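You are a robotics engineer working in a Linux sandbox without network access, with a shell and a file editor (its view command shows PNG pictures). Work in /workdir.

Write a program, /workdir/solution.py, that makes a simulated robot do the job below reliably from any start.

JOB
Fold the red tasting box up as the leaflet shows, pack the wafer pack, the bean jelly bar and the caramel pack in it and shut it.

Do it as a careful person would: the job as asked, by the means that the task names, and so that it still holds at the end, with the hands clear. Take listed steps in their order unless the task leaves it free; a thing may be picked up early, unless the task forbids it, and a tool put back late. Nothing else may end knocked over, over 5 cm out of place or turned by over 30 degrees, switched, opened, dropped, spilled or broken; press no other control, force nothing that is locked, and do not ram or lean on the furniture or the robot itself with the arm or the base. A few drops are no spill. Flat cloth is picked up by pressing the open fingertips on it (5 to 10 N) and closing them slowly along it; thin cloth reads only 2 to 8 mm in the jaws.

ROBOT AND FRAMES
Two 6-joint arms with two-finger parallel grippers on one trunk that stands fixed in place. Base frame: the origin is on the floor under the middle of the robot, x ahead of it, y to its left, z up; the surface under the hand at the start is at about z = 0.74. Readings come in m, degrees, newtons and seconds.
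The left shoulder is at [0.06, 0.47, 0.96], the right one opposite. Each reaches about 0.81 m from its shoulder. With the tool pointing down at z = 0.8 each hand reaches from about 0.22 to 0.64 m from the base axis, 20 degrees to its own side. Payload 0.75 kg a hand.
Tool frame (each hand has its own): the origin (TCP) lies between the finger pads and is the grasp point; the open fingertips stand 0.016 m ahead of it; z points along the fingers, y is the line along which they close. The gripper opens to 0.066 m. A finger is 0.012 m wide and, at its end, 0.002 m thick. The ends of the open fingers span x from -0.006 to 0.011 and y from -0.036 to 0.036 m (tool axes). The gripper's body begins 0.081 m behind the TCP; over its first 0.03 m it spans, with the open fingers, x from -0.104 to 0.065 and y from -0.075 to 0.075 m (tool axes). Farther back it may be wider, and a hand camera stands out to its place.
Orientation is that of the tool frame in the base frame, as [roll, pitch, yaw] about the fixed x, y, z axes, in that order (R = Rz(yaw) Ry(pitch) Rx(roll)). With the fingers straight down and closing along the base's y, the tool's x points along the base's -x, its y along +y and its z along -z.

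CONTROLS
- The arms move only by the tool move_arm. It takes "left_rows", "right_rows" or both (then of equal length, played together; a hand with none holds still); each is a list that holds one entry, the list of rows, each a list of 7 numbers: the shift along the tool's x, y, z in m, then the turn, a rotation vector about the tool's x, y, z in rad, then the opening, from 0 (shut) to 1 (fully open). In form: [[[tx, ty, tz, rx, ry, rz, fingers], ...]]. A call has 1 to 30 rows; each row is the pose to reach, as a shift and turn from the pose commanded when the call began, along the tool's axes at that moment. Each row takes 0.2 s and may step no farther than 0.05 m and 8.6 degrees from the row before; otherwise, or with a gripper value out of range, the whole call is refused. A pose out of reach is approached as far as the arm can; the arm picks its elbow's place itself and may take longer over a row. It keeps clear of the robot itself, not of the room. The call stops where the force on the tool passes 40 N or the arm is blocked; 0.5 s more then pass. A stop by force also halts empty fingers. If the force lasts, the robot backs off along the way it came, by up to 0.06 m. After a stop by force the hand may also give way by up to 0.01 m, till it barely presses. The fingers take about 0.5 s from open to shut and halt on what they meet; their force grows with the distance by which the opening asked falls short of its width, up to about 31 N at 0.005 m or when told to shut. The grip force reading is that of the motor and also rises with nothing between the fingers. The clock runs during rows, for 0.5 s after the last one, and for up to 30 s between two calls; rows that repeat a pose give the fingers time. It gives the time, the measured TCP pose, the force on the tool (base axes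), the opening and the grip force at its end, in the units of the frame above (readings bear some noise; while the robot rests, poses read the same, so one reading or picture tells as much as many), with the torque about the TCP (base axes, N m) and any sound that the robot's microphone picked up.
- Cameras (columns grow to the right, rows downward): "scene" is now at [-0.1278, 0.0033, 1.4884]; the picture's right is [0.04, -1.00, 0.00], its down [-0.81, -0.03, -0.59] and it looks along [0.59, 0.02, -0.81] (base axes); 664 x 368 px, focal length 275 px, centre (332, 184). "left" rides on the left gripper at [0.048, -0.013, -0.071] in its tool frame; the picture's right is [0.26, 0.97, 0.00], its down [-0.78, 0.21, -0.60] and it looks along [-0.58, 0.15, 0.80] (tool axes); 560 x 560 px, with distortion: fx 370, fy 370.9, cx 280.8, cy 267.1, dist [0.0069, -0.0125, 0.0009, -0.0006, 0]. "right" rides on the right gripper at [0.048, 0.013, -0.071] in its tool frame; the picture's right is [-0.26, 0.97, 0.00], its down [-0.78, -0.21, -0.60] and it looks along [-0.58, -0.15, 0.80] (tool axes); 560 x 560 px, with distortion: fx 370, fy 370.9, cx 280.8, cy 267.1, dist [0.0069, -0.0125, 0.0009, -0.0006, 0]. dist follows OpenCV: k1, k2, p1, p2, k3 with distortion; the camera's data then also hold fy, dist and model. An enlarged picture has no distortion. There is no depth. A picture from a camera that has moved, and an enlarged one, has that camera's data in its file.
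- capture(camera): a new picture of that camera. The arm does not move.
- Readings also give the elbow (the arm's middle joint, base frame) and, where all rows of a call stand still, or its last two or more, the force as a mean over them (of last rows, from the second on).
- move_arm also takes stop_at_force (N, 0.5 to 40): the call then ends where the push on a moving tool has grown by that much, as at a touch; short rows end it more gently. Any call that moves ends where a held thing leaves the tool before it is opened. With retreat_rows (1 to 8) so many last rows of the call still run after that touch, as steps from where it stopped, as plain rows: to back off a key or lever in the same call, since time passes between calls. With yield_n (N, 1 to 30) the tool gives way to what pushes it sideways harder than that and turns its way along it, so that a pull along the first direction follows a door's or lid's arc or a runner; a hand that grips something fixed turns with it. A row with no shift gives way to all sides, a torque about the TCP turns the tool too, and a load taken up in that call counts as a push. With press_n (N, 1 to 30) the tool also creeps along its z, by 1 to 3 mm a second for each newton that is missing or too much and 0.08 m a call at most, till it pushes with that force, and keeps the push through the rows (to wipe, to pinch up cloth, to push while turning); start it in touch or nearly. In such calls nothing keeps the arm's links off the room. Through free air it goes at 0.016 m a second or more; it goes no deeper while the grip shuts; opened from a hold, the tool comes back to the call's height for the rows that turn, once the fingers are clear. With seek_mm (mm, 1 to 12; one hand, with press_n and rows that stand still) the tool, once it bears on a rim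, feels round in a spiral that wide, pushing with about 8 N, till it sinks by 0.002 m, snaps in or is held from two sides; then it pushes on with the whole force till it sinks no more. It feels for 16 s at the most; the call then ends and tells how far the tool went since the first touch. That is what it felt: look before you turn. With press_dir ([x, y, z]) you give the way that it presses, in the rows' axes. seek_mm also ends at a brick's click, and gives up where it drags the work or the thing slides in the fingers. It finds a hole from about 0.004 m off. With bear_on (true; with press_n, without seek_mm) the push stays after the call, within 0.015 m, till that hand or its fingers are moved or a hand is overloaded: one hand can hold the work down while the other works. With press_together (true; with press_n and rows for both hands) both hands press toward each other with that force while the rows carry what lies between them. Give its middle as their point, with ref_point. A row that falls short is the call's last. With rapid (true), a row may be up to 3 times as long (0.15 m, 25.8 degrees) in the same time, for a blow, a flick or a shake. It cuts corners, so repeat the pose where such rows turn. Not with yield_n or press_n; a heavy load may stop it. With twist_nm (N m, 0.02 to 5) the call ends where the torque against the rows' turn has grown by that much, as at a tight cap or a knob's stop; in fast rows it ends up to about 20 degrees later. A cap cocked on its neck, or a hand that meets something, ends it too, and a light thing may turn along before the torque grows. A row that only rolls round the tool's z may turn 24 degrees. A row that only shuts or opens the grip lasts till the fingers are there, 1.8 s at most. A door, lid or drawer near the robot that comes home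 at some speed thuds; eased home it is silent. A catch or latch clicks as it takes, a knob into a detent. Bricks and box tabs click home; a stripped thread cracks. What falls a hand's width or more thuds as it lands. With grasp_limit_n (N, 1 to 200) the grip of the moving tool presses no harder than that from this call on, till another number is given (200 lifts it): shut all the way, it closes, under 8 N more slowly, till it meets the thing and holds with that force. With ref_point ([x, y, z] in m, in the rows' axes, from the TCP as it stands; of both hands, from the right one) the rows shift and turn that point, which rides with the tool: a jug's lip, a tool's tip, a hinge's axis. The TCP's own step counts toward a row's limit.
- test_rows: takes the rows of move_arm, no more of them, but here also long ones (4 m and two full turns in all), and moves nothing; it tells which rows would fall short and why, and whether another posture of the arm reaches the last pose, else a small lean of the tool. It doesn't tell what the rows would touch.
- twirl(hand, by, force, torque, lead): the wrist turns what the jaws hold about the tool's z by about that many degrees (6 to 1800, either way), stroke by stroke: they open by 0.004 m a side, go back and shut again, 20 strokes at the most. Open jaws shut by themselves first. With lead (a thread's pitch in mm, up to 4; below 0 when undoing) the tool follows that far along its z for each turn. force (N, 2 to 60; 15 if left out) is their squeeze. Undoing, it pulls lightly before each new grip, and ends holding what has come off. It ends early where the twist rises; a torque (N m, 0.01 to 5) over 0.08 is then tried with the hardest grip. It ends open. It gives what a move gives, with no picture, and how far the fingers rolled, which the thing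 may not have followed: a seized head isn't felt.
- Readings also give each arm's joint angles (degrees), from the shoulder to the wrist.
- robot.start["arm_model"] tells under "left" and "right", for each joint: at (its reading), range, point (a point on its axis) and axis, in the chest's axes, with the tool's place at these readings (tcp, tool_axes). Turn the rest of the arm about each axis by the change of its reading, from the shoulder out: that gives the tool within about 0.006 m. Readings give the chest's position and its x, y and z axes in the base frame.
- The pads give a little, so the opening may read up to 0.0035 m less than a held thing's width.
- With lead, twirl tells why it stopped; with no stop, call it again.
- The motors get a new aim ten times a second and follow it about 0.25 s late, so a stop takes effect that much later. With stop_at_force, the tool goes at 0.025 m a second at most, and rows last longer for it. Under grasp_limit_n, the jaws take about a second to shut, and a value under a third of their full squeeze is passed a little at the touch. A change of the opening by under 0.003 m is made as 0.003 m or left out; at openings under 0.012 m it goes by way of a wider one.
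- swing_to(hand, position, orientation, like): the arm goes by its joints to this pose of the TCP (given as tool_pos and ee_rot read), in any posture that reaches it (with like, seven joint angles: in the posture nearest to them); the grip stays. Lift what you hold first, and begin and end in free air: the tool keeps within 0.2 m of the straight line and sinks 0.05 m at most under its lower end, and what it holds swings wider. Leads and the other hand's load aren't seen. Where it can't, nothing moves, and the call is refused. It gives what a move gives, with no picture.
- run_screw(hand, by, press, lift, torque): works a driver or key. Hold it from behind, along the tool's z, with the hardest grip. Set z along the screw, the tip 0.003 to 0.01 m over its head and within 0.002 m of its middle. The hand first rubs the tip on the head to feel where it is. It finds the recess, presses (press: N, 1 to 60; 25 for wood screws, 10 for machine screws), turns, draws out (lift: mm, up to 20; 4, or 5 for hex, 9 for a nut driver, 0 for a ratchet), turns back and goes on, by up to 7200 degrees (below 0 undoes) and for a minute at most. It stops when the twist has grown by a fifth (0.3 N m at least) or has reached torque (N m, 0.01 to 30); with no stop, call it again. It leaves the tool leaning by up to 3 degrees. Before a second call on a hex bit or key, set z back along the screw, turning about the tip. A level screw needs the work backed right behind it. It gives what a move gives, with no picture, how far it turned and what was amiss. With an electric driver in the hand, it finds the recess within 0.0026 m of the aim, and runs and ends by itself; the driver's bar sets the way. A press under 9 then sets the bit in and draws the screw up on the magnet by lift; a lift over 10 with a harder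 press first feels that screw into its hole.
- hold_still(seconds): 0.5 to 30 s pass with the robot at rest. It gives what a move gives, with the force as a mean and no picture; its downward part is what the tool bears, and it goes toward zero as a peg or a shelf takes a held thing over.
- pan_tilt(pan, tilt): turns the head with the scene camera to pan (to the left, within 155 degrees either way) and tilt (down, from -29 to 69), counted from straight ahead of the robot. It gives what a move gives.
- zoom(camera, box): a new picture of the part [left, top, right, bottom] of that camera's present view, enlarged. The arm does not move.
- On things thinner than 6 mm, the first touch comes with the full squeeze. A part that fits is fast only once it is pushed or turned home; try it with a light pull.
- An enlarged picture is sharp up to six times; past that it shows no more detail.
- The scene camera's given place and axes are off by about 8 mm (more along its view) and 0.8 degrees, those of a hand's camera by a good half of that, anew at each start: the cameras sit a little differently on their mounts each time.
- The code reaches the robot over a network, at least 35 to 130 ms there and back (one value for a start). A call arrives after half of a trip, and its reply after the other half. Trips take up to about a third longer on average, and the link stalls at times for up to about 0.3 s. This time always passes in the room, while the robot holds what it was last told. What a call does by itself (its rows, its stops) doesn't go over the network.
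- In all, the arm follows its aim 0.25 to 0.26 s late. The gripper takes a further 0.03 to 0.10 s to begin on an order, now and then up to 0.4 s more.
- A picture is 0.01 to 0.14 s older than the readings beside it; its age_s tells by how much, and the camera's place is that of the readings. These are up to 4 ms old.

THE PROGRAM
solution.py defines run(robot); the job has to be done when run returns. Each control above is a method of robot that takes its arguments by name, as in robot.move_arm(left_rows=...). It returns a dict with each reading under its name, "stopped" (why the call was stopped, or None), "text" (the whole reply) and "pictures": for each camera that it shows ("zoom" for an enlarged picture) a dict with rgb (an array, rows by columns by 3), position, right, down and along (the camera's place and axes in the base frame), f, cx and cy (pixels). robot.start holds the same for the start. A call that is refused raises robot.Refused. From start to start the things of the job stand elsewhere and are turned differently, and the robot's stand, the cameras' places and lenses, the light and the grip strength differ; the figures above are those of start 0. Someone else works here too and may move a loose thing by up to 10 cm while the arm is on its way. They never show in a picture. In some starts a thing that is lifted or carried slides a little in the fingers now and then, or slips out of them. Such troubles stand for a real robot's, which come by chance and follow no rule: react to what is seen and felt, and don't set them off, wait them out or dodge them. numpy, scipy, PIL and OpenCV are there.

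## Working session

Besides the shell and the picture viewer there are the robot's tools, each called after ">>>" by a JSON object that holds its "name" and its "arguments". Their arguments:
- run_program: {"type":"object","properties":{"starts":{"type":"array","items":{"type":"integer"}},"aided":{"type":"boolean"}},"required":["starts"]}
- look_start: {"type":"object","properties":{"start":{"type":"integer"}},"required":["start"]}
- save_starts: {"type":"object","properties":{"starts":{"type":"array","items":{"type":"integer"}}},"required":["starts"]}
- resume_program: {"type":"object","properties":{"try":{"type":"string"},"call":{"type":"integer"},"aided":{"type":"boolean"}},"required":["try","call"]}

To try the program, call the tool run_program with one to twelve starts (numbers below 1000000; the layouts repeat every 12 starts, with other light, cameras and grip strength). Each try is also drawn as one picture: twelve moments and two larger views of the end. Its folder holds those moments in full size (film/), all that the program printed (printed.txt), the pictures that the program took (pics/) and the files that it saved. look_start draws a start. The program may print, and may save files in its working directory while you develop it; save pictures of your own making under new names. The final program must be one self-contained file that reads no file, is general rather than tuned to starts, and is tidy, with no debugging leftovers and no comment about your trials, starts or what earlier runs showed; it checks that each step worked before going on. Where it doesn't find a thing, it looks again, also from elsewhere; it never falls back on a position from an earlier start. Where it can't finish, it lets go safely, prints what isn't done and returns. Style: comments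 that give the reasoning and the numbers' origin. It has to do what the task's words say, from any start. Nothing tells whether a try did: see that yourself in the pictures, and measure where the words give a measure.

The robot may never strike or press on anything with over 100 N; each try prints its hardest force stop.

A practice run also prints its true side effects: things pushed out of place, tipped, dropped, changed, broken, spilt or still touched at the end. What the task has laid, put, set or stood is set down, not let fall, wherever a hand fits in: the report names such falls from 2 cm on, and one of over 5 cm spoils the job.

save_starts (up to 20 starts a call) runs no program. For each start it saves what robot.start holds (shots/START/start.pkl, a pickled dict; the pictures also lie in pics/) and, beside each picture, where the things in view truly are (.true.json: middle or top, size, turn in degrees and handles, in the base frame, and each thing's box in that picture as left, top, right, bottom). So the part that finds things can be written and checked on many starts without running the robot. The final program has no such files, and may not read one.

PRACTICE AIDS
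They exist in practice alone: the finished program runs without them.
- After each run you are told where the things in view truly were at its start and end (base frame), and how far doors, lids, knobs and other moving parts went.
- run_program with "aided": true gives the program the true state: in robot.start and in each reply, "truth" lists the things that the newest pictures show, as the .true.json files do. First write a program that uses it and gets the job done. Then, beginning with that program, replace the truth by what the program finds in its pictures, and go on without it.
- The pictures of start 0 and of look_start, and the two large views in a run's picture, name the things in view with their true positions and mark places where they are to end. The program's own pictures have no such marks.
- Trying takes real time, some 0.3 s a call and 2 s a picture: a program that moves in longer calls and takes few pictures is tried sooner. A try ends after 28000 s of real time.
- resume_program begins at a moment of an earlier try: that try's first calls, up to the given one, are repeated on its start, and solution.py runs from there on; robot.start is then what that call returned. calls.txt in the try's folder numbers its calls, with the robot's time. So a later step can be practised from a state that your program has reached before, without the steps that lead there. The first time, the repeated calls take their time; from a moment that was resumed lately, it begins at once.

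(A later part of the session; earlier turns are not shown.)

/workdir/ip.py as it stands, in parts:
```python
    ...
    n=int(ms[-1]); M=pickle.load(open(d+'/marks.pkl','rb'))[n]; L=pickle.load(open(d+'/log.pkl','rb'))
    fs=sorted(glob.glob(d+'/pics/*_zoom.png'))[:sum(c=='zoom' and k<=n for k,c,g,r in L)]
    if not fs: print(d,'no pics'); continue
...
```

View /workdir/runs/086_start301/film.png

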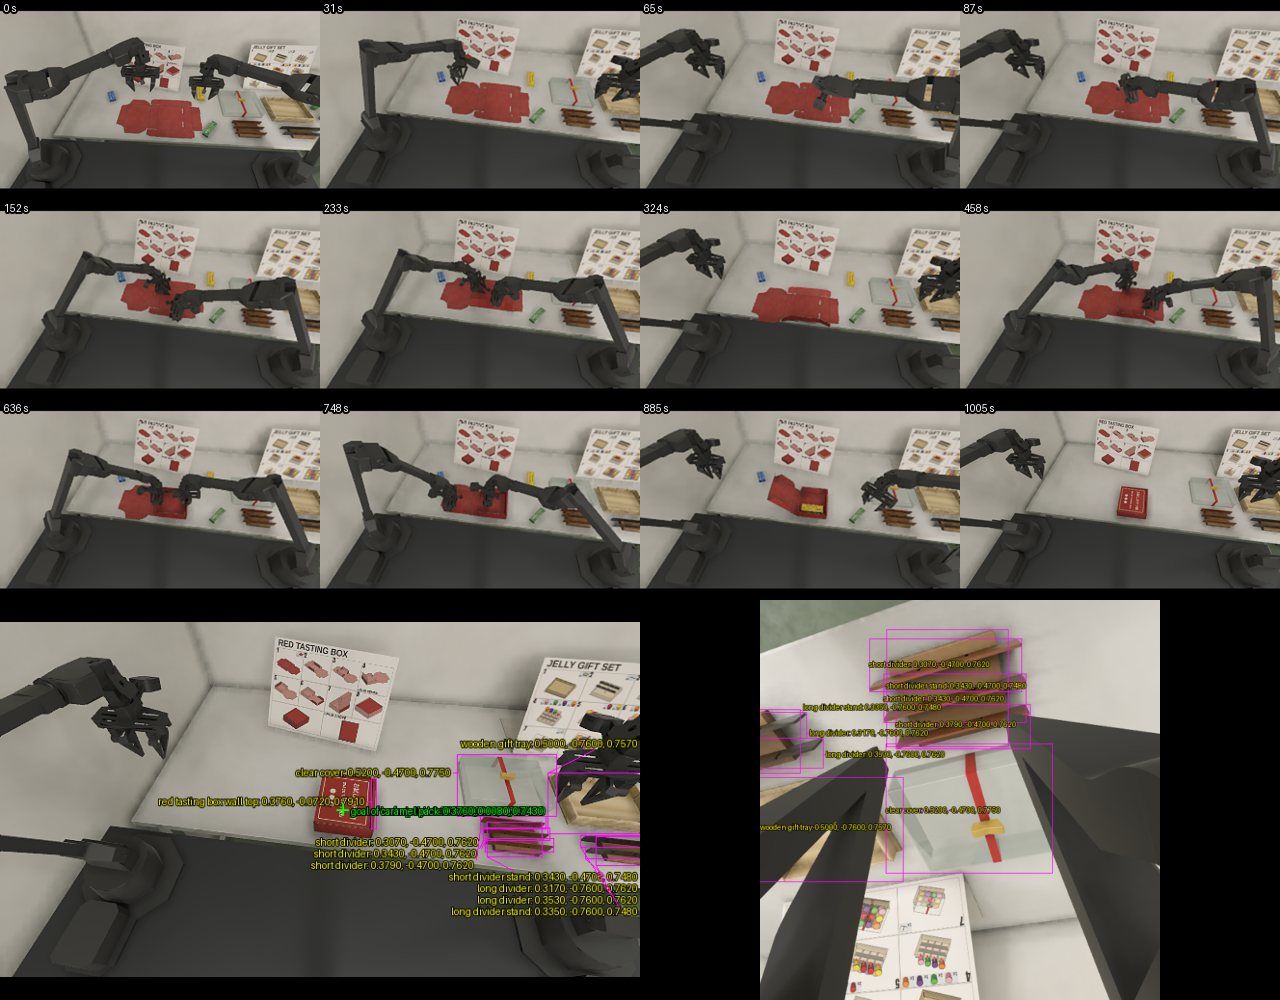

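```bash
cd /workdir; ls runs/086_start301/film; ls runs/086_start301/pics | tail -8; cat runs/086_start301/printed.txt | tail -30; python3 -c "
import cv2;print(cv2.imread('runs/086_start301/film.png').shape)"
```

```text
00_0s.png
01_31s.png
02_65s.png
03_87s.png
04_152s.png
05_233s.png
06_324s.png
07_458s.png
08_636s.png
09_748s.png
10_885s.png
11_1005s.png
530_zoom.json
530_zoom.png
538_zoom.json
538_zoom.png
542_zoom.json
542_zoom.png
565_zoom.json
565_zoom.png
The box is folded, packed and shut.
(1000, 1280, 3)
```

```bash
cd /workdir; python3 - <<'E'
import glob,cv2,numpy as np,os
def mont(files,labels,out,cols,w=400,h=300):
    rows=(len(files)+cols-1)//cols
    M=np.zeros((rows*h,cols*w,3),np.uint8)
    for k,(f,l) in enumerate(zip(files,labels)):
        im=cv2.imread(f); s=min(w/im.shape[1],h/im.shape[0]); im=cv2.resize(im,None,fx=s,fy=s,interpolation=cv2.INTER_AREA)
        im=im[:h,:w]
        cv2.putText(im,l,(4,16),0,0.55,(0,255,255),2)
        M[k//cols*h:k//cols*h+im.shape[0],k%cols*w:k%cols*w+im.shape[1]]=im
    cv2.imwrite(out,M)
ds=sorted(glob.glob('runs/086_start*'))
last=[];prev=[];lab=[];lab2=[]
for d in ds:
    z=sorted(glob.glob(d+'/pics/*_zoom.png'))
    last.append(z[-1]);prev.append(z[-2]);lab.append(d[-3:]+' '+os.path.basename(z[-1])[:3]);lab2.append(d[-3:]+' '+os.path.basename(z[-2])[:3])
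mont(last,lab,'/tmp/end086.png',4)
mont(prev,lab2,'/tmp/prev086.png',4)
E
```

```text
(no output)
```

View /tmp/end086.png

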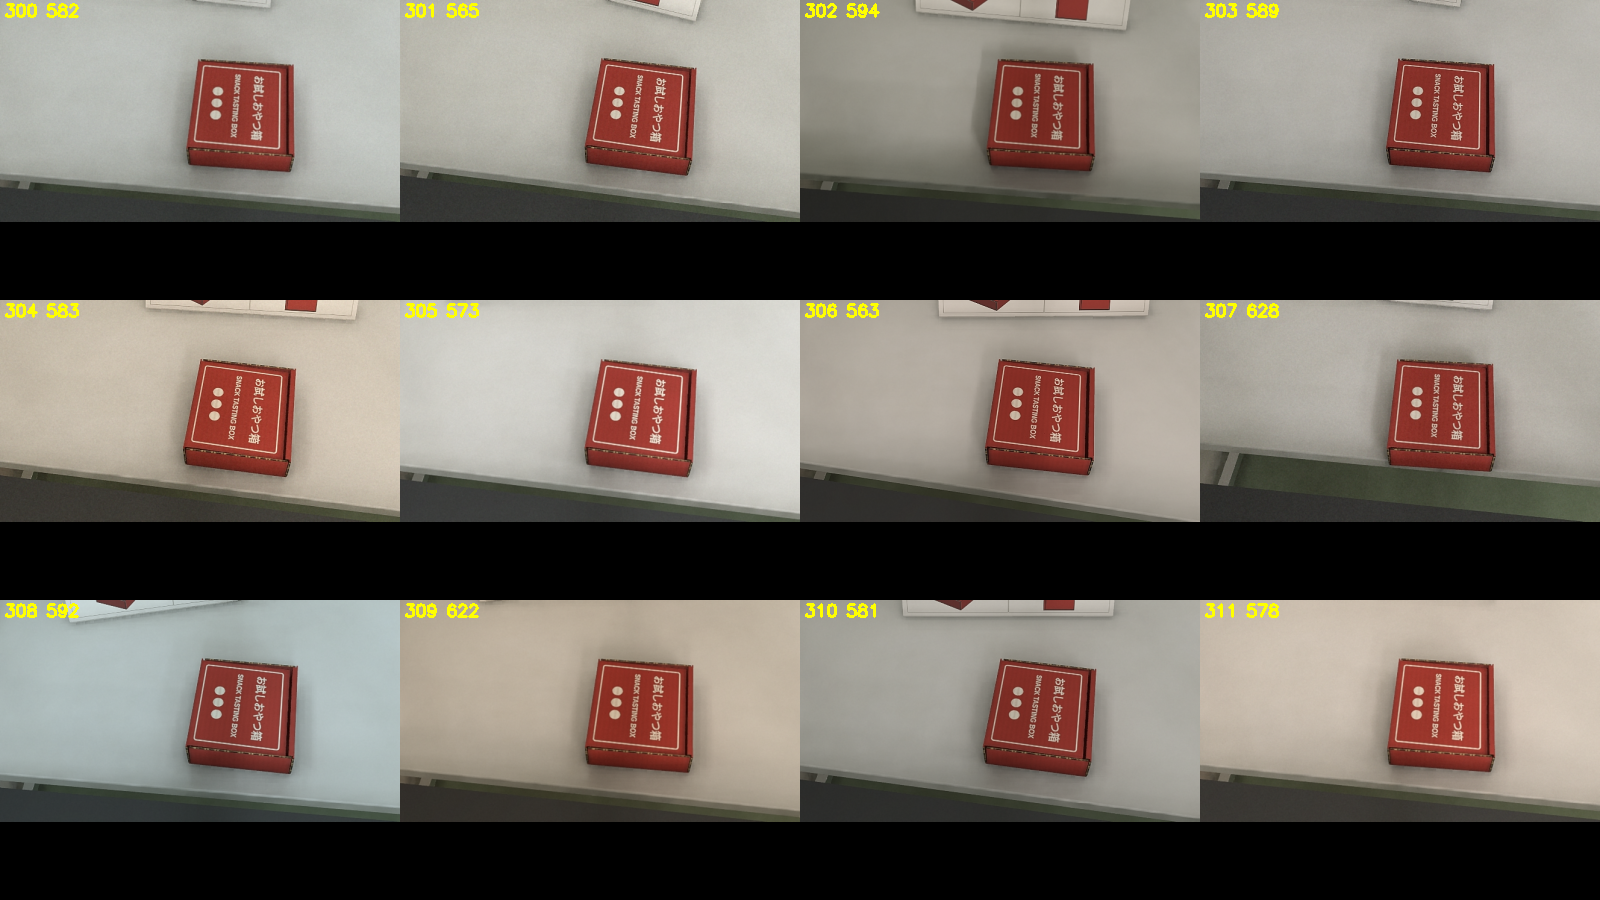

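View /tmp/prev086.png

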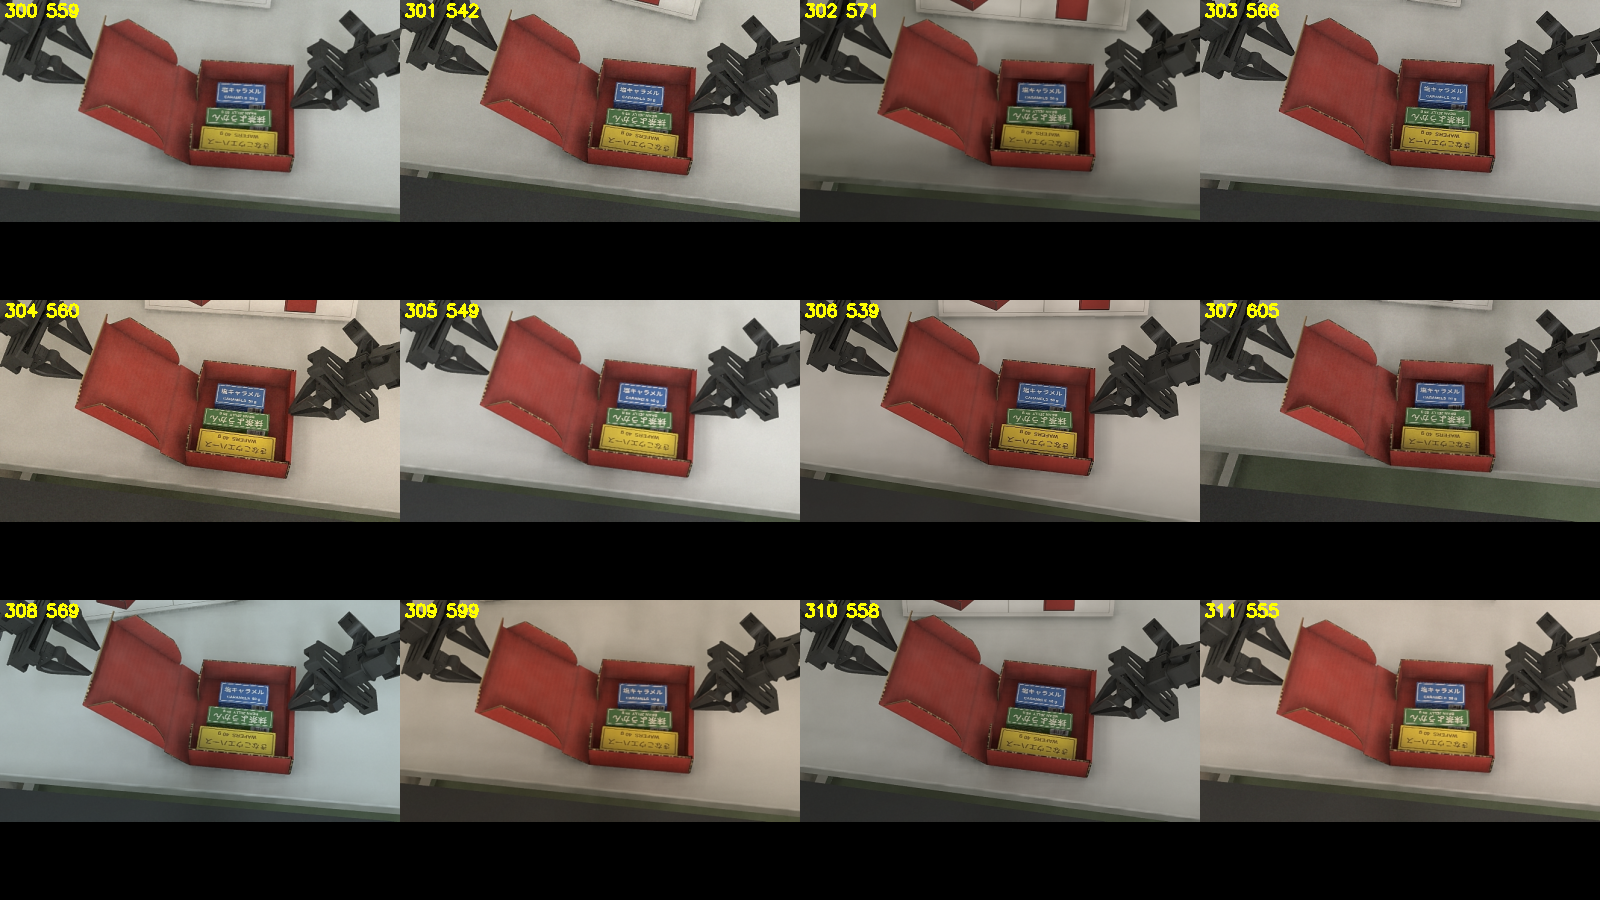

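>>> {"name": "run_program", "arguments": {"starts": [412,413,414,415,416,417,418,419,420,421,422,423], "aided": false}}

```text
start 412: the program ran to its end; ended at 1042 s after 558 calls; force stops 0; side effects: none; picture: runs/087_start412/film.png
truly, at the start (base frame, m): red tasting box middle [0.427, 0.09, 0.741], turned 20.0 degrees; wafer pack middle [0.466, -0.214, 0.75], turned 3.0 degrees; red tasting box inside top [0.426, 0.092, 0.743], turned 20.0 degrees; bean jelly bar middle [0.321, -0.263, 0.75], turned 3.0 degrees; caramel pack middle [0.577, 0.488, 0.749], turned 0.0 degrees; red tasting box right lid wing middle [0.455, 0.324, 0.741], turned to 0.0 degrees (shut 90.0, open 0.0); red tasting box lid middle [0.357, 0.285, 0.741], turned to 0.0 degrees (shut 90.0, open 0.0); red tasting box left front ear middle [0.354, -0.05, 0.741], turned to -0.0 degrees (shut 90.0, open 0.0); red tasting box right back ear middle [0.5, 0.229, 0.741], turned to 0.0 degrees (shut 90.0, open 0.0); red tasting box back wall middle [0.391, 0.19, 0.741], turned to -0.0 degrees (shut 90.0, open 0.0); red tasting box lid flap middle [0.324, 0.376, 0.741], turned to 0.0 degrees (shut 90.0, open 0.0); red tasting box left side middle [0.318, 0.051, 0.741], turned to 0.0 degrees (shut 90.0, open 0.0); red tasting box wall top middle [0.472, -0.036, 0.741], turned to -0.0 degrees (shut 90.0, open 0.0); red tasting box inner wall middle [0.482, -0.062, 0.741], turned to 0.0 degrees (shut 90.0, open 0.0); red tasting box front wall middle [0.463, -0.01, 0.741], turned to -0.0 degrees (shut 90.0, open 0.0); red tasting box left lid wing middle [0.256, 0.252, 0.741], turned to 0.0 degrees (shut 90.0, open 0.0)
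truly, at the end (base frame, m): red tasting box middle [0.378, 0.011, 0.741], turned 0.0 degrees; caramel pack middle [0.424, 0.017, 0.752], turned -89.0 degrees; short divider middle [0.307, -0.47, 0.762], turned -90.0 degrees; short divider middle [0.343, -0.47, 0.762], turned -90.0 degrees; short divider middle [0.379, -0.47, 0.762], turned -90.0 degrees; short divider stand middle [0.343, -0.47, 0.748], turned -90.0 degrees; clear cover middle [0.52, -0.47, 0.775], turned -90.0 degrees; long divider middle [0.317, -0.76, 0.762], turned -90.0 degrees; long divider middle [0.353, -0.76, 0.762], turned -90.0 degrees; long divider stand middle [0.335, -0.76, 0.748], turned -90.0 degrees; wooden gift tray middle [0.5, -0.76, 0.757], turned -90.0 degrees; red tasting box wall top middle [0.379, -0.068, 0.791], turned to 79.9 degrees (shut 90.0, open 0.0); red tasting box back wall middle [0.378, 0.093, 0.766], turned to 87.6 degrees (shut 90.0, open 0.0)
truly, parts that move: red tasting box right lid wing turns from 90 (shut) to 0 (open) degrees: 0 at the start, 0 to 155.2 on the way, 92.4 at the end; red tasting box lid turns from 90 (shut) to 0 (open) degrees: 0 at the start, -3.2 to 94.9 on the way, 94.9 at the end; red tasting box left front ear turns from 90 (shut) to 0 (open) degrees: -0 at the start, -34.9 to 147.3 on the way, 89.6 at the end; red tasting box right back ear turns from 90 (shut) to 0 (open) degrees: 0 at the start, -34 to 147.3 on the way, 89.4 at the end; red tasting box back wall turns from 90 (shut) to 0 (open) degrees: -0 at the start, -2 to 90.5 on the way, 87.6 at the end; red tasting box lid flap turns from 90 (shut) to 0 (open) degrees: 0 at the start, -10.4 to 127.4 on the way, 84.9 at the end; red tasting box left side turns from 90 (shut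) to 0 (open) degrees: 0 at the start, 0 to 148.3 on the way, 90 at the end; red tasting box wall top turns from 90 (shut) to 0 (open) degrees: -0 at the start, -0.1 to 98 on the way, 79.9 at the end
The box is folded, packed and shut.

start 413: the program ran to its end; ended at 1003 s after 521 calls; force stops 0; side effects: none; picture: runs/087_start413/film.png
truly, at the start (base frame, m): red tasting box middle [0.399, 0.015, 0.741], turned -6.0 degrees; wafer pack middle [0.604, -0.246, 0.75], turned 32.0 degrees; red tasting box inside top [0.399, 0.017, 0.743], turned -6.0 degrees; bean jelly bar middle [0.367, -0.227, 0.75], turned -24.0 degrees; caramel pack middle [0.348, 0.454, 0.749], turned -6.0 degrees; red tasting box wall top middle [0.385, -0.118, 0.741], turned to -0.0 degrees (shut 90.0, open 0.0); red tasting box inner wall middle [0.383, -0.146, 0.741], turned to 0.0 degrees (shut 90.0, open 0.0); red tasting box left front ear middle [0.273, -0.08, 0.741], turned to -0.0 degrees (shut 90.0, open 0.0); red tasting box front wall middle [0.388, -0.091, 0.741], turned to -0.0 degrees (shut 90.0, open 0.0); red tasting box left side middle [0.284, 0.027, 0.741], turned to 0.0 degrees (shut 90.0, open 0.0); red tasting box left back ear middle [0.295, 0.132, 0.741], turned to 0.0 degrees (shut 90.0, open 0.0); red tasting box right front ear middle [0.504, -0.104, 0.741], turned to -0.0 degrees (shut 90.0, open 0.0); red tasting box back wall middle [0.41, 0.121, 0.741], turned to -0.0 degrees (shut 90.0, open 0.0); red tasting box left lid wing middle [0.316, 0.235, 0.741], turned to 0.0 degrees (shut 90.0, open 0.0); red tasting box lid middle [0.421, 0.221, 0.741], turned to 0.0 degrees (shut 90.0, open 0.0); red tasting box right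 side middle [0.515, 0.003, 0.741], turned to 0.0 degrees (shut 90.0, open 0.0)
truly, at the end (base frame, m): red tasting box middle [0.381, 0.012, 0.741], turned 0.0 degrees; red tasting box inside top [0.381, 0.014, 0.743], turned 0.0 degrees; bean jelly bar middle [0.373, 0.018, 0.753], turned 90.0 degrees; short divider middle [0.307, -0.47, 0.762], turned -90.0 degrees; short divider middle [0.343, -0.47, 0.762], turned -90.0 degrees; short divider middle [0.379, -0.47, 0.762], turned -90.0 degrees; short divider stand middle [0.343, -0.47, 0.748], turned -90.0 degrees; clear cover middle [0.52, -0.47, 0.775], turned -90.0 degrees; long divider middle [0.317, -0.76, 0.762], turned -90.0 degrees; long divider middle [0.353, -0.76, 0.762], turned -90.0 degrees; long divider stand middle [0.335, -0.76, 0.748], turned -90.0 degrees; red tasting box left back ear middle [0.317, 0.091, 0.766], turned to 89.5 degrees (shut 90.0, open 0.0); red tasting box back wall middle [0.382, 0.094, 0.766], turned to 88.4 degrees (shut 90.0, open 0.0); red tasting box wall top middle [0.38, -0.067, 0.791], turned to 79.9 degrees (shut 90.0, open 0.0); wooden gift tray middle [0.5, -0.76, 0.757], turned -90.0 degrees
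truly, parts that move: red tasting box wall top turns from 90 (shut) to 0 (open) degrees: -0 at the start, -0.3 to 97.8 on the way, 79.9 at the end; red tasting box inner wall turns from 90 (shut) to 0 (open) degrees: 0 at the start, 0 to 110.3 on the way, 99.1 at the end; red tasting box left front ear turns from 90 (shut) to 0 (open) degrees: -0 at the start, -32.4 to 145.7 on the way, 89.6 at the end; red tasting box front wall turns from 90 (shut) to 0 (open) degrees: -0 at the start, -0.1 to 90.5 on the way, 89.5 at the end; red tasting box left side turns from 90 (shut) to 0 (open) degrees: 0 at the start, 0 to 147.7 on the way, 89.6 at the end; red tasting box left back ear turns from 90 (shut) to 0 (open) degrees: 0 at the start, -32.4 to 146.7 on the way, 89.5 at the end; red tasting box right front ear turns from 90 (shut) to 0 (open) degrees: -0 at the start, -29.2 to 147.5 on the way, 89.6 at the end; red tasting box back wall turns from 90 (shut) to 0 (open) degrees: -0 at the start, -2.1 to 90.5 on the way, 88.4 at the end
The box is folded, packed and shut.

start 414: the program ran to its end; ended at 1008 s after 524 calls; force stops 0; side effects: none; picture: runs/087_start414/film.png
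truly, at the start (base frame, m): red tasting box middle [0.391, 0.013, 0.741], turned -5.0 degrees; wafer pack middle [0.538, -0.281, 0.75], turned 23.0 degrees; red tasting box inside top [0.391, 0.015, 0.743], turned -5.0 degrees; bean jelly bar middle [0.369, -0.228, 0.75], turned -17.0 degrees; caramel pack middle [0.39, 0.425, 0.749], turned 25.0 degrees; red tasting box back wall middle [0.399, 0.119, 0.741], turned to -0.0 degrees (shut 90.0, open 0.0); red tasting box inner wall middle [0.378, -0.148, 0.741], turned to 0.0 degrees (shut 90.0, open 0.0); red tasting box wall top middle [0.38, -0.121, 0.741], turned to -0.0 degrees (shut 90.0, open 0.0); red tasting box lid middle [0.408, 0.22, 0.741], turned to 0.0 degrees (shut 90.0, open 0.0); red tasting box front wall middle [0.382, -0.093, 0.741], turned to -0.0 degrees (shut 90.0, open 0.0); red tasting box left back ear middle [0.284, 0.128, 0.741], turned to 0.0 degrees (shut 90.0, open 0.0); red tasting box right back ear middle [0.515, 0.109, 0.741], turned to 0.0 degrees (shut 90.0, open 0.0); red tasting box left lid wing middle [0.302, 0.231, 0.741], turned to 0.0 degrees (shut 90.0, open 0.0); red tasting box right front ear middle [0.498, -0.103, 0.741], turned to -0.0 degrees (shut 90.0, open 0.0); red tasting box right lid wing middle [0.513, 0.214, 0.741], turned to 0.0 degrees (shut 90.0, open 0.0); red tasting box left front ear middle [0.266, -0.084, 0.741], turned to -0.0 degrees (shut 90.0, open 0.0)
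truly, at the end (base frame, m): red tasting box middle [0.38, 0.012, 0.741], turned 1.0 degrees; red tasting box inside top [0.38, 0.014, 0.743], turned 1.0 degrees; bean jelly bar middle [0.373, 0.018, 0.753], turned 93.0 degrees; short divider middle [0.307, -0.47, 0.762], turned -90.0 degrees; short divider middle [0.343, -0.47, 0.762], turned -90.0 degrees; short divider middle [0.379, -0.47, 0.762], turned -90.0 degrees; short divider stand middle [0.343, -0.47, 0.748], turned -90.0 degrees; clear cover middle [0.52, -0.47, 0.775], turned -90.0 degrees; long divider middle [0.317, -0.76, 0.762], turned -90.0 degrees; long divider middle [0.353, -0.76, 0.762], turned -90.0 degrees; long divider stand middle [0.335, -0.76, 0.748], turned -90.0 degrees; red tasting box wall top middle [0.382, -0.066, 0.791], turned to 80.8 degrees (shut 90.0, open 0.0); wooden gift tray middle [0.5, -0.76, 0.757], turned -90.0 degrees; red tasting box left back ear middle [0.314, 0.089, 0.766], turned to 89.5 degrees (shut 90.0, open 0.0); red tasting box left front ear middle [0.319, -0.067, 0.766], turned to 89.6 degrees (shut 90.0, open 0.0); red tasting box back wall middle [0.378, 0.094, 0.766], turned to 89.2 degrees (shut 90.0, open 0.0)
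truly, parts that move: red tasting box back wall turns from 90 (shut) to 0 (open) degrees: -0 at the start, -1.9 to 90.5 on the way, 89.2 at the end; red tasting box inner wall turns from 90 (shut) to 0 (open) degrees: 0 at the start, 0 to 110.1 on the way, 98.2 at the end; red tasting box wall top turns from 90 (shut) to 0 (open) degrees: -0 at the start, -0 to 97.9 on the way, 80.8 at the end; red tasting box lid turns from 90 (shut) to 0 (open) degrees: 0 at the start, -4.2 to 93.3 on the way, 93.3 at the end; red tasting box front wall turns from 90 (shut) to 0 (open) degrees: -0 at the start, -0.1 to 90.6 on the way, 89.5 at the end; red tasting box left back ear turns from 90 (shut) to 0 (open) degrees: 0 at the start, -39 to 146.6 on the way, 89.5 at the end; red tasting box right back ear turns from 90 (shut) to 0 (open) degrees: 0 at the start, -27.2 to 146.7 on the way, 89.5 at the end; red tasting box left lid wing turns from 90 (shut) to 0 (open) degrees: 0 at the start, -0.2 to 159.5 on the way, 89.7 at the end
The box is folded, packed and shut.

start 415: the program ran to its end; ended at 1044 s after 564 calls; force stops 0; side effects: none; picture: runs/087_start415/film.png
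truly, at the start (base frame, m): red tasting box middle [0.435, 0.021, 0.741], turned 18.0 degrees; wafer pack middle [0.709, -0.142, 0.75], turned 9.0 degrees; red tasting box inside top [0.434, 0.023, 0.743], turned 18.0 degrees; bean jelly bar middle [0.45, -0.267, 0.75], turned 6.0 degrees; caramel pack middle [0.437, 0.456, 0.749], turned 37.0 degrees; red tasting box lid middle [0.37, 0.218, 0.741], turned to -0.0 degrees (shut 90.0, open 0.0); red tasting box back wall middle [0.401, 0.122, 0.741], turned to -0.0 degrees (shut 90.0, open 0.0); red tasting box left front ear middle [0.358, -0.117, 0.741], turned to -0.0 degrees (shut 90.0, open 0.0); red tasting box left lid wing middle [0.268, 0.188, 0.741], turned to 0.0 degrees (shut 90.0, open 0.0); red tasting box right lid wing middle [0.469, 0.254, 0.741], turned to 0.0 degrees (shut 90.0, open 0.0); red tasting box left back ear middle [0.291, 0.085, 0.741], turned to 0.0 degrees (shut 90.0, open 0.0); red tasting box lid flap middle [0.34, 0.31, 0.741], turned to 0.0 degrees (shut 90.0, open 0.0); red tasting box right back ear middle [0.512, 0.158, 0.741], turned to 0.0 degrees (shut 90.0, open 0.0); red tasting box left side middle [0.324, -0.015, 0.741], turned to 0.0 degrees (shut 90.0, open 0.0); red tasting box front wall middle [0.468, -0.08, 0.741], turned to -0.0 degrees (shut 90.0, open 0.0); red tasting box wall top middle [0.476, -0.106, 0.741], turned to -0.0 degrees (shut 90.0, open 0.0)
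truly, at the end (base frame, m): red tasting box middle [0.37, 0.013, 0.741], turned -1.0 degrees; red tasting box inside top [0.37, 0.015, 0.743], turned -1.0 degrees; bean jelly bar middle [0.367, 0.017, 0.753], turned 89.0 degrees; short divider middle [0.357, -0.47, 0.762], turned -90.0 degrees; short divider middle [0.393, -0.47, 0.762], turned -90.0 degrees; short divider stand middle [0.393, -0.47, 0.748], turned -90.0 degrees; short divider middle [0.429, -0.47, 0.762], turned -90.0 degrees; clear cover middle [0.57, -0.47, 0.775], turned -90.0 degrees; long divider middle [0.367, -0.76, 0.762], turned -90.0 degrees; long divider middle [0.403, -0.76, 0.762], turned -90.0 degrees; long divider stand middle [0.385, -0.76, 0.748], turned -90.0 degrees; red tasting box left back ear middle [0.308, 0.093, 0.766], turned to 89.5 degrees (shut 90.0, open 0.0); red tasting box wall top middle [0.369, -0.065, 0.791], turned to 81.5 degrees (shut 90.0, open 0.0); red tasting box back wall middle [0.372, 0.095, 0.766], turned to 89.0 degrees (shut 90.0, open 0.0)
truly, parts that move: red tasting box lid turns from 90 (shut) to 0 (open) degrees: -0 at the start, -4.3 to 93.4 on the way, 93.4 at the end; red tasting box back wall turns from 90 (shut) to 0 (open) degrees: -0 at the start, -2.6 to 90.5 on the way, 89 at the end; red tasting box left front ear turns from 90 (shut) to 0 (open) degrees: -0 at the start, -52.8 to 145.2 on the way, 89.6 at the end; red tasting box left lid wing turns from 90 (shut) to 0 (open) degrees: 0 at the start, -1.1 to 156.8 on the way, 89.5 at the end; red tasting box right lid wing turns from 90 (shut) to 0 (open) degrees: 0 at the start, 0 to 152.4 on the way, 90.7 at the end; red tasting box left back ear turns from 90 (shut) to 0 (open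) degrees: 0 at the start, -52.7 to 147.2 on the way, 89.5 at the end; red tasting box lid flap turns from 90 (shut) to 0 (open) degrees: 0 at the start, -10.1 to 127.9 on the way, 86.6 at the end; red tasting box right back ear turns from 90 (shut) to 0 (open) degrees: 0 at the start, -36.3 to 145 on the way, 89.5 at the end
The box is folded, packed and shut.

start 416: the program ran to its end; ended at 988 s after 529 calls; force stops 0; side effects: none; picture: runs/087_start416/film.png
truly, at the start (base frame, m): red tasting box middle [0.419, 0.088, 0.741], turned 32.0 degrees; wafer pack middle [0.517, -0.252, 0.75], turned 23.0 degrees; red tasting box inside top [0.418, 0.09, 0.743], turned 32.0 degrees; bean jelly bar middle [0.332, -0.246, 0.75], turned 10.0 degrees; caramel pack middle [0.497, 0.413, 0.749], turned 17.0 degrees; red tasting box back wall middle [0.362, 0.178, 0.741], turned to -0.0 degrees (shut 90.0, open 0.0); red tasting box left front ear middle [0.378, -0.065, 0.741], turned to -0.0 degrees (shut 90.0, open 0.0); red tasting box right back ear middle [0.461, 0.239, 0.741], turned to 0.0 degrees (shut 90.0, open 0.0); red tasting box right side middle [0.517, 0.15, 0.741], turned to 0.0 degrees (shut 90.0, open 0.0); red tasting box left back ear middle [0.264, 0.116, 0.741], turned to 0.0 degrees (shut 90.0, open 0.0); red tasting box lid middle [0.308, 0.264, 0.741], turned to -0.0 degrees (shut 90.0, open 0.0); red tasting box left side middle [0.321, 0.026, 0.741], turned to 0.0 degrees (shut 90.0, open 0.0); red tasting box right lid wing middle [0.396, 0.323, 0.741], turned to 0.0 degrees (shut 90.0, open 0.0); red tasting box front wall middle [0.476, -0.002, 0.741], turned to -0.0 degrees (shut 90.0, open 0.0);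 red tasting box left lid wing middle [0.217, 0.21, 0.741], turned to 0.0 degrees (shut 90.0, open 0.0); red tasting box wall top middle [0.49, -0.025, 0.741], turned to -0.0 degrees (shut 90.0, open 0.0)
truly, at the end (base frame, m): red tasting box middle [0.384, 0.011, 0.741], turned 0.0 degrees; red tasting box inside top [0.384, 0.013, 0.743], turned 0.0 degrees; bean jelly bar middle [0.382, 0.019, 0.753], turned 90.0 degrees; short divider middle [0.307, -0.47, 0.762], turned -90.0 degrees; short divider middle [0.343, -0.47, 0.762], turned -90.0 degrees; short divider middle [0.379, -0.47, 0.762], turned -90.0 degrees; short divider stand middle [0.343, -0.47, 0.748], turned -90.0 degrees; clear cover middle [0.52, -0.47, 0.775], turned -90.0 degrees; long divider middle [0.317, -0.76, 0.762], turned -90.0 degrees; long divider middle [0.353, -0.76, 0.762], turned -90.0 degrees; long divider stand middle [0.335, -0.76, 0.748], turned -90.0 degrees; wooden gift tray middle [0.5, -0.76, 0.757], turned -90.0 degrees; red tasting box wall top middle [0.383, -0.068, 0.791], turned to 80.4 degrees (shut 90.0, open 0.0); red tasting box left back ear middle [0.32, 0.09, 0.766], turned to 89.4 degrees (shut 90.0, open 0.0); red tasting box back wall middle [0.385, 0.093, 0.766], turned to 87.6 degrees (shut 90.0, open 0.0)
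truly, parts that move: red tasting box back wall turns from 90 (shut) to 0 (open) degrees: -0 at the start, -1.9 to 90.5 on the way, 87.6 at the end; red tasting box left front ear turns from 90 (shut) to 0 (open) degrees: -0 at the start, -38.3 to 146.1 on the way, 89.6 at the end; red tasting box right back ear turns from 90 (shut) to 0 (open) degrees: 0 at the start, -38.1 to 147.2 on the way, 89.4 at the end; red tasting box right side turns from 90 (shut) to 0 (open) degrees: 0 at the start, 0 to 149.1 on the way, 90.1 at the end; red tasting box left back ear turns from 90 (shut) to 0 (open) degrees: 0 at the start, -38.2 to 147.3 on the way, 89.4 at the end; red tasting box lid turns from 90 (shut) to 0 (open) degrees: -0 at the start, -2.2 to 95 on the way, 94.9 at the end; red tasting box left side turns from 90 (shut) to 0 (open) degrees: 0 at the start, 0 to 149.1 on the way, 89.7 at the end; red tasting box right lid wing turns from 90 (shut) to 0 (open) degrees: 0 at the start, 0 to 150.3 on the way, 89.4 at the end
The box is folded, packed and shut.

start 417: the program ran to its end; ended at 1031 s after 530 calls; force stops 0; side effects: none; picture: runs/087_start417/film.png
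truly, at the start (base frame, m): red tasting box middle [0.445, -0.009, 0.741], turned -15.0 degrees; wafer pack middle [0.523, -0.274, 0.75], turned 7.0 degrees; red tasting box inside top [0.445, -0.007, 0.743], turned -15.0 degrees; bean jelly bar middle [0.37, -0.279, 0.75], turned -1.0 degrees; caramel pack middle [0.372, 0.453, 0.749], turned -5.0 degrees; red tasting box inner wall middle [0.402, -0.165, 0.741], turned to 0.0 degrees (shut 90.0, open 0.0); red tasting box wall top middle [0.409, -0.138, 0.741], turned to -0.0 degrees (shut 90.0, open 0.0); red tasting box front wall middle [0.416, -0.111, 0.741], turned to -0.0 degrees (shut 90.0, open 0.0); red tasting box left front ear middle [0.304, -0.082, 0.741], turned to -0.0 degrees (shut 90.0, open 0.0); red tasting box right front ear middle [0.528, -0.143, 0.741], turned to -0.0 degrees (shut 90.0, open 0.0); red tasting box left side middle [0.333, 0.022, 0.741], turned to 0.0 degrees (shut 90.0, open 0.0); red tasting box left back ear middle [0.361, 0.124, 0.741], turned to 0.0 degrees (shut 90.0, open 0.0); red tasting box right side middle [0.557, -0.04, 0.741], turned to 0.0 degrees (shut 90.0, open 0.0); red tasting box left lid wing middle [0.398, 0.222, 0.741], turned to 0.0 degrees (shut 90.0, open 0.0); red tasting box back wall middle [0.473, 0.094, 0.741], turned to -0.0 degrees (shut 90.0, open 0.0); short divider middle [0.379, -0.47, 0.762], turned -90.0 degrees
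truly, at the end (base frame, m): red tasting box middle [0.376, 0.013, 0.741], turned -1.0 degrees; caramel pack middle [0.423, 0.016, 0.752], turned -91.0 degrees; short divider middle [0.307, -0.47, 0.762], turned -90.0 degrees; short divider middle [0.343, -0.47, 0.762], turned -90.0 degrees; short divider middle [0.379, -0.47, 0.762], turned -90.0 degrees; short divider stand middle [0.343, -0.47, 0.748], turned -90.0 degrees; clear cover middle [0.52, -0.47, 0.775], turned -90.0 degrees; long divider middle [0.317, -0.76, 0.762], turned -90.0 degrees; long divider middle [0.353, -0.76, 0.762], turned -90.0 degrees; long divider stand middle [0.335, -0.76, 0.748], turned -90.0 degrees; red tasting box wall top middle [0.376, -0.066, 0.791], turned to 80.6 degrees (shut 90.0, open 0.0); wooden gift tray middle [0.5, -0.76, 0.757], turned -90.0 degrees; red tasting box left back ear middle [0.313, 0.092, 0.766], turned to 89.6 degrees (shut 90.0, open 0.0)
truly, parts that move: red tasting box inner wall turns from 90 (shut) to 0 (open) degrees: 0 at the start, 0 to 109.4 on the way, 98.5 at the end; red tasting box wall top turns from 90 (shut) to 0 (open) degrees: -0 at the start, -0.1 to 97.8 on the way, 80.6 at the end; red tasting box front wall turns from 90 (shut) to 0 (open) degrees: -0 at the start, -0 to 90.5 on the way, 89.5 at the end; red tasting box left front ear turns from 90 (shut) to 0 (open) degrees: -0 at the start, -46.1 to 146.2 on the way, 89.6 at the end; red tasting box right front ear turns from 90 (shut) to 0 (open) degrees: -0 at the start, -27.9 to 146.5 on the way, 89.6 at the end; red tasting box left side turns from 90 (shut) to 0 (open) degrees: 0 at the start, 0 to 151.1 on the way, 90 at the end; red tasting box left back ear turns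 from 90 (shut) to 0 (open) degrees: 0 at the start, -46.1 to 146.9 on the way, 89.6 at the end; red tasting box right side turns from 90 (shut) to 0 (open) degrees: 0 at the start, 0 to 146.7 on the way, 89.5 at the end
The box is folded, packed and shut.

start 418: the program ran to its end; ended at 1017 s after 530 calls; force stops 0; side effects: none; picture: runs/087_start418/film.png
truly, at the start (base frame, m): red tasting box middle [0.43, 0.036, 0.741], turned 25.0 degrees; wafer pack middle [0.533, -0.28, 0.75], turned -17.0 degrees; red tasting box inside top [0.429, 0.037, 0.743], turned 25.0 degrees; bean jelly bar middle [0.342, -0.262, 0.75], turned -19.0 degrees; caramel pack middle [0.52, 0.376, 0.749], turned 20.0 degrees; red tasting box back wall middle [0.384, 0.132, 0.741], turned to -0.0 degrees (shut 90.0, open 0.0); red tasting box lid middle [0.341, 0.223, 0.741], turned to -0.0 degrees (shut 90.0, open 0.0); red tasting box right lid wing middle [0.436, 0.271, 0.741], turned to 0.0 degrees (shut 90.0, open 0.0); red tasting box right back ear middle [0.489, 0.181, 0.741], turned to 0.0 degrees (shut 90.0, open 0.0); red tasting box left lid wing middle [0.244, 0.18, 0.741], turned to 0.0 degrees (shut 90.0, open 0.0); red tasting box left back ear middle [0.28, 0.081, 0.741], turned to 0.0 degrees (shut 90.0, open 0.0); red tasting box lid flap middle [0.3, 0.31, 0.741], turned to 0.0 degrees (shut 90.0, open 0.0); red tasting box right side middle [0.535, 0.085, 0.741], turned to 0.0 degrees (shut 90.0, open 0.0); red tasting box left side middle [0.325, -0.014, 0.741], turned to 0.0 degrees (shut 90.0, open 0.0); red tasting box left front ear middle [0.371, -0.111, 0.741], turned to -0.0 degrees (shut 90.0, open 0.0); red tasting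 box front wall middle [0.475, -0.061, 0.741], turned to -0.0 degrees (shut 90.0, open 0.0)
truly, at the end (base frame, m): red tasting box middle [0.381, 0.011, 0.741], turned 0.0 degrees; red tasting box inside top [0.381, 0.013, 0.743], turned 0.0 degrees; bean jelly bar middle [0.377, 0.019, 0.753], turned 91.0 degrees; short divider middle [0.307, -0.47, 0.762], turned -90.0 degrees; short divider middle [0.343, -0.47, 0.762], turned -90.0 degrees; short divider middle [0.379, -0.47, 0.762], turned -90.0 degrees; short divider stand middle [0.343, -0.47, 0.748], turned -90.0 degrees; clear cover middle [0.52, -0.47, 0.775], turned -90.0 degrees; long divider middle [0.317, -0.76, 0.762], turned -90.0 degrees; long divider middle [0.353, -0.76, 0.762], turned -90.0 degrees; long divider stand middle [0.335, -0.76, 0.748], turned -90.0 degrees; wooden gift tray middle [0.5, -0.76, 0.757], turned -90.0 degrees; red tasting box wall top middle [0.381, -0.067, 0.791], turned to 80.8 degrees (shut 90.0, open 0.0); red tasting box left back ear middle [0.316, 0.089, 0.766], turned to 89.5 degrees (shut 90.0, open 0.0); red tasting box back wall middle [0.38, 0.093, 0.766], turned to 88.6 degrees (shut 90.0, open 0.0)
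truly, parts that move: red tasting box back wall turns from 90 (shut) to 0 (open) degrees: -0 at the start, -2.2 to 90.5 on the way, 88.6 at the end; red tasting box lid turns from 90 (shut) to 0 (open) degrees: -0 at the start, -5.7 to 93.9 on the way, 93.9 at the end; red tasting box right lid wing turns from 90 (shut) to 0 (open) degrees: 0 at the start, 0 to 153.4 on the way, 91.4 at the end; red tasting box right back ear turns from 90 (shut) to 0 (open) degrees: 0 at the start, -29.3 to 146.1 on the way, 89.5 at the end; red tasting box left lid wing turns from 90 (shut) to 0 (open) degrees: 0 at the start, -0.3 to 156 on the way, 88.9 at the end; red tasting box left back ear turns from 90 (shut) to 0 (open) degrees: 0 at the start, -38.4 to 146.7 on the way, 89.5 at the end; red tasting box lid flap turns from 90 (shut) to 0 (open) degrees: 0 at the start, -11.8 to 127.5 on the way, 86 at the end; red tasting box right side turns from 90 (shut) to 0 (open) degrees: 0 at the start, 0 to 147.1 on the way, 89.6 at the end
The box is folded, packed and shut.

start 419: the program ran to its end; ended at 1034 s after 563 calls; force stops 0; side effects: none; picture: runs/087_start419/film.png
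truly, at the start (base frame, m): red tasting box middle [0.374, 0.034, 0.741], turned 0.0 degrees; wafer pack middle [0.477, -0.251, 0.75], turned -28.0 degrees; red tasting box inside top [0.374, 0.035, 0.743], turned 0.0 degrees; bean jelly bar middle [0.335, -0.228, 0.75], turned -2.0 degrees; caramel pack middle [0.374, 0.477, 0.749], turned 28.0 degrees; red tasting box back wall middle [0.375, 0.14, 0.741], turned to -0.0 degrees (shut 90.0, open 0.0); red tasting box inner wall middle [0.373, -0.128, 0.741], turned to 0.0 degrees (shut 90.0, open 0.0); red tasting box wall top middle [0.373, -0.101, 0.741], turned to -0.0 degrees (shut 90.0, open 0.0); red tasting box front wall middle [0.374, -0.073, 0.741], turned to -0.0 degrees (shut 90.0, open 0.0); red tasting box lid middle [0.376, 0.241, 0.741], turned to 0.0 degrees (shut 90.0, open 0.0); red tasting box right back ear middle [0.491, 0.138, 0.741], turned to 0.0 degrees (shut 90.0, open 0.0); red tasting box right front ear middle [0.49, -0.075, 0.741], turned to -0.0 degrees (shut 90.0, open 0.0); red tasting box left back ear middle [0.259, 0.14, 0.741], turned to 0.0 degrees (shut 90.0, open 0.0); red tasting box right lid wing middle [0.482, 0.243, 0.741], turned to 0.0 degrees (shut 90.0, open 0.0); red tasting box left lid wing middle [0.27, 0.245, 0.741], turned to 0.0 degrees (shut 90.0, open 0.0); red tasting box left front ear middle [0.258, -0.073, 0.741], turned to -0.0 degrees (shut 90.0, open 0.0)
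truly, at the end (base frame, m): red tasting box middle [0.37, 0.009, 0.741], turned 5.0 degrees; wafer pack middle [0.317, 0.008, 0.753], turned 95.0 degrees; red tasting box inside top [0.369, 0.011, 0.743], turned 5.0 degrees; bean jelly bar middle [0.36, 0.018, 0.753], turned 99.0 degrees; short divider middle [0.307, -0.47, 0.762], turned -90.0 degrees; short divider middle [0.343, -0.47, 0.762], turned -90.0 degrees; short divider middle [0.379, -0.47, 0.762], turned -90.0 degrees; short divider stand middle [0.343, -0.47, 0.748], turned -90.0 degrees; clear cover middle [0.52, -0.47, 0.775], turned -90.0 degrees; long divider middle [0.317, -0.76, 0.762], turned -90.0 degrees; long divider middle [0.353, -0.76, 0.762], turned -90.0 degrees; long divider stand middle [0.335, -0.76, 0.748], turned -90.0 degrees; red tasting box wall top middle [0.376, -0.069, 0.791], turned to 80.6 degrees (shut 90.0, open 0.0); red tasting box left front ear middle [0.314, -0.074, 0.766], turned to 89.6 degrees (shut 90.0, open 0.0); wooden gift tray middle [0.5, -0.76, 0.757], turned -90.0 degrees; red tasting box front wall middle [0.377, -0.073, 0.766], turned to 89.5 degrees (shut 90.0, open 0.0)
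truly, parts that move: red tasting box back wall turns from 90 (shut) to 0 (open) degrees: -0 at the start, -2.1 to 90.5 on the way, 87.6 at the end; red tasting box inner wall turns from 90 (shut) to 0 (open) degrees: 0 at the start, -0.2 to 108.8 on the way, 98.4 at the end; red tasting box wall top turns from 90 (shut) to 0 (open) degrees: -0 at the start, -0.1 to 97.4 on the way, 80.6 at the end; red tasting box front wall turns from 90 (shut) to 0 (open) degrees: -0 at the start, -0.1 to 90.5 on the way, 89.5 at the end; red tasting box lid turns from 90 (shut) to 0 (open) degrees: 0 at the start, -2.2 to 95 on the way, 94.9 at the end; red tasting box right back ear turns from 90 (shut) to 0 (open) degrees: 0 at the start, -31.2 to 146.9 on the way, 89.4 at the end; red tasting box right front ear turns from 90 (shut) to 0 (open) degrees: -0 at the start, -31.3 to 147.6 on the way, 89.6 at the end; red tasting box left back ear turns from 90 (shut) to 0 (open) degrees: 0 at the start, -25.9 to 146.1 on the way, 89.4 at the end
put_in: stopped in row 4 (right hand): the held thing left the tool; the commanded pose is now the measured one; looking again
The box is folded, packed and shut.

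start 420: the program ran to its end; ended at 974 s after 517 calls; force stops 0; side effects: none; picture: runs/087_start420/film.png
truly, at the start (base frame, m): red tasting box middle [0.473, -0.003, 0.741], turned 2.0 degrees; wafer pack middle [0.492, -0.274, 0.75], turned -8.0 degrees; red tasting box inside top [0.473, -0.001, 0.743], turned 2.0 degrees; bean jelly bar middle [0.348, -0.263, 0.75], turned 17.0 degrees; caramel pack middle [0.549, 0.433, 0.749], turned -29.0 degrees; red tasting box left front ear middle [0.36, -0.114, 0.741], turned to -0.0 degrees (shut 90.0, open 0.0); red tasting box left side middle [0.356, -0.007, 0.741], turned to 0.0 degrees (shut 90.0, open 0.0); red tasting box wall top middle [0.477, -0.137, 0.741], turned to -0.0 degrees (shut 90.0, open 0.0); red tasting box inner wall middle [0.478, -0.165, 0.741], turned to 0.0 degrees (shut 90.0, open 0.0); red tasting box front wall middle [0.476, -0.109, 0.741], turned to -0.0 degrees (shut 90.0, open 0.0); red tasting box left back ear middle [0.353, 0.099, 0.741], turned to 0.0 degrees (shut 90.0, open 0.0); red tasting box left lid wing middle [0.36, 0.204, 0.741], turned to 0.0 degrees (shut 90.0, open 0.0); red tasting box right front ear middle [0.592, -0.107, 0.741], turned to -0.0 degrees (shut 90.0, open 0.0); red tasting box back wall middle [0.469, 0.103, 0.741], turned to -0.0 degrees (shut 90.0, open 0.0); red tasting box lid middle [0.466, 0.204, 0.741], turned to 0.0 degrees (shut 90.0, open 0.0); red tasting box right side middle [0.589, 0.0, 0.741], turned to 0.0 degrees (shut 90.0, open 0.0)
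truly, at the end (base frame, m): red tasting box middle [0.381, 0.007, 0.741], turned 0.0 degrees; short divider middle [0.307, -0.47, 0.762], turned -90.0 degrees; short divider middle [0.343, -0.47, 0.762], turned -90.0 degrees; short divider middle [0.379, -0.47, 0.762], turned -90.0 degrees; short divider stand middle [0.343, -0.47, 0.748], turned -90.0 degrees; clear cover middle [0.52, -0.47, 0.775], turned -90.0 degrees; long divider middle [0.317, -0.76, 0.762], turned -90.0 degrees; long divider middle [0.353, -0.76, 0.762], turned -90.0 degrees; long divider stand middle [0.335, -0.76, 0.748], turned -90.0 degrees; red tasting box wall top middle [0.381, -0.071, 0.791], turned to 80.2 degrees (shut 90.0, open 0.0); wooden gift tray middle [0.5, -0.76, 0.757], turned -90.0 degrees; red tasting box front wall middle [0.381, -0.074, 0.766], turned to 89.5 degrees (shut 90.0, open 0.0); red tasting box left back ear middle [0.316, 0.085, 0.766], turned to 89.4 degrees (shut 90.0, open 0.0)
truly, parts that move: red tasting box left front ear turns from 90 (shut) to 0 (open) degrees: -0 at the start, -41 to 146.8 on the way, 89.6 at the end; red tasting box left side turns from 90 (shut) to 0 (open) degrees: 0 at the start, 0 to 149.7 on the way, 89.9 at the end; red tasting box wall top turns from 90 (shut) to 0 (open) degrees: -0 at the start, -0.1 to 97.8 on the way, 80.2 at the end; red tasting box inner wall turns from 90 (shut) to 0 (open) degrees: 0 at the start, 0 to 111.2 on the way, 98.8 at the end; red tasting box front wall turns from 90 (shut) to 0 (open) degrees: -0 at the start, -0 to 90.5 on the way, 89.5 at the end; red tasting box left back ear turns from 90 (shut) to 0 (open) degrees: 0 at the start, -40.9 to 146.3 on the way, 89.4 at the end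; red tasting box left lid wing turns from 90 (shut) to 0 (open) degrees: 0 at the start, -0.2 to 156.5 on the way, 89.4 at the end; red tasting box right front ear turns from 90 (shut) to 0 (open) degrees: -0 at the start, -32.5 to 146.9 on the way, 89.6 at the end
The box is folded, packed and shut.

start 421: the program ran to its end; ended at 1026 s after 554 calls; force stops 0; side effects: none; picture: runs/087_start421/film.png
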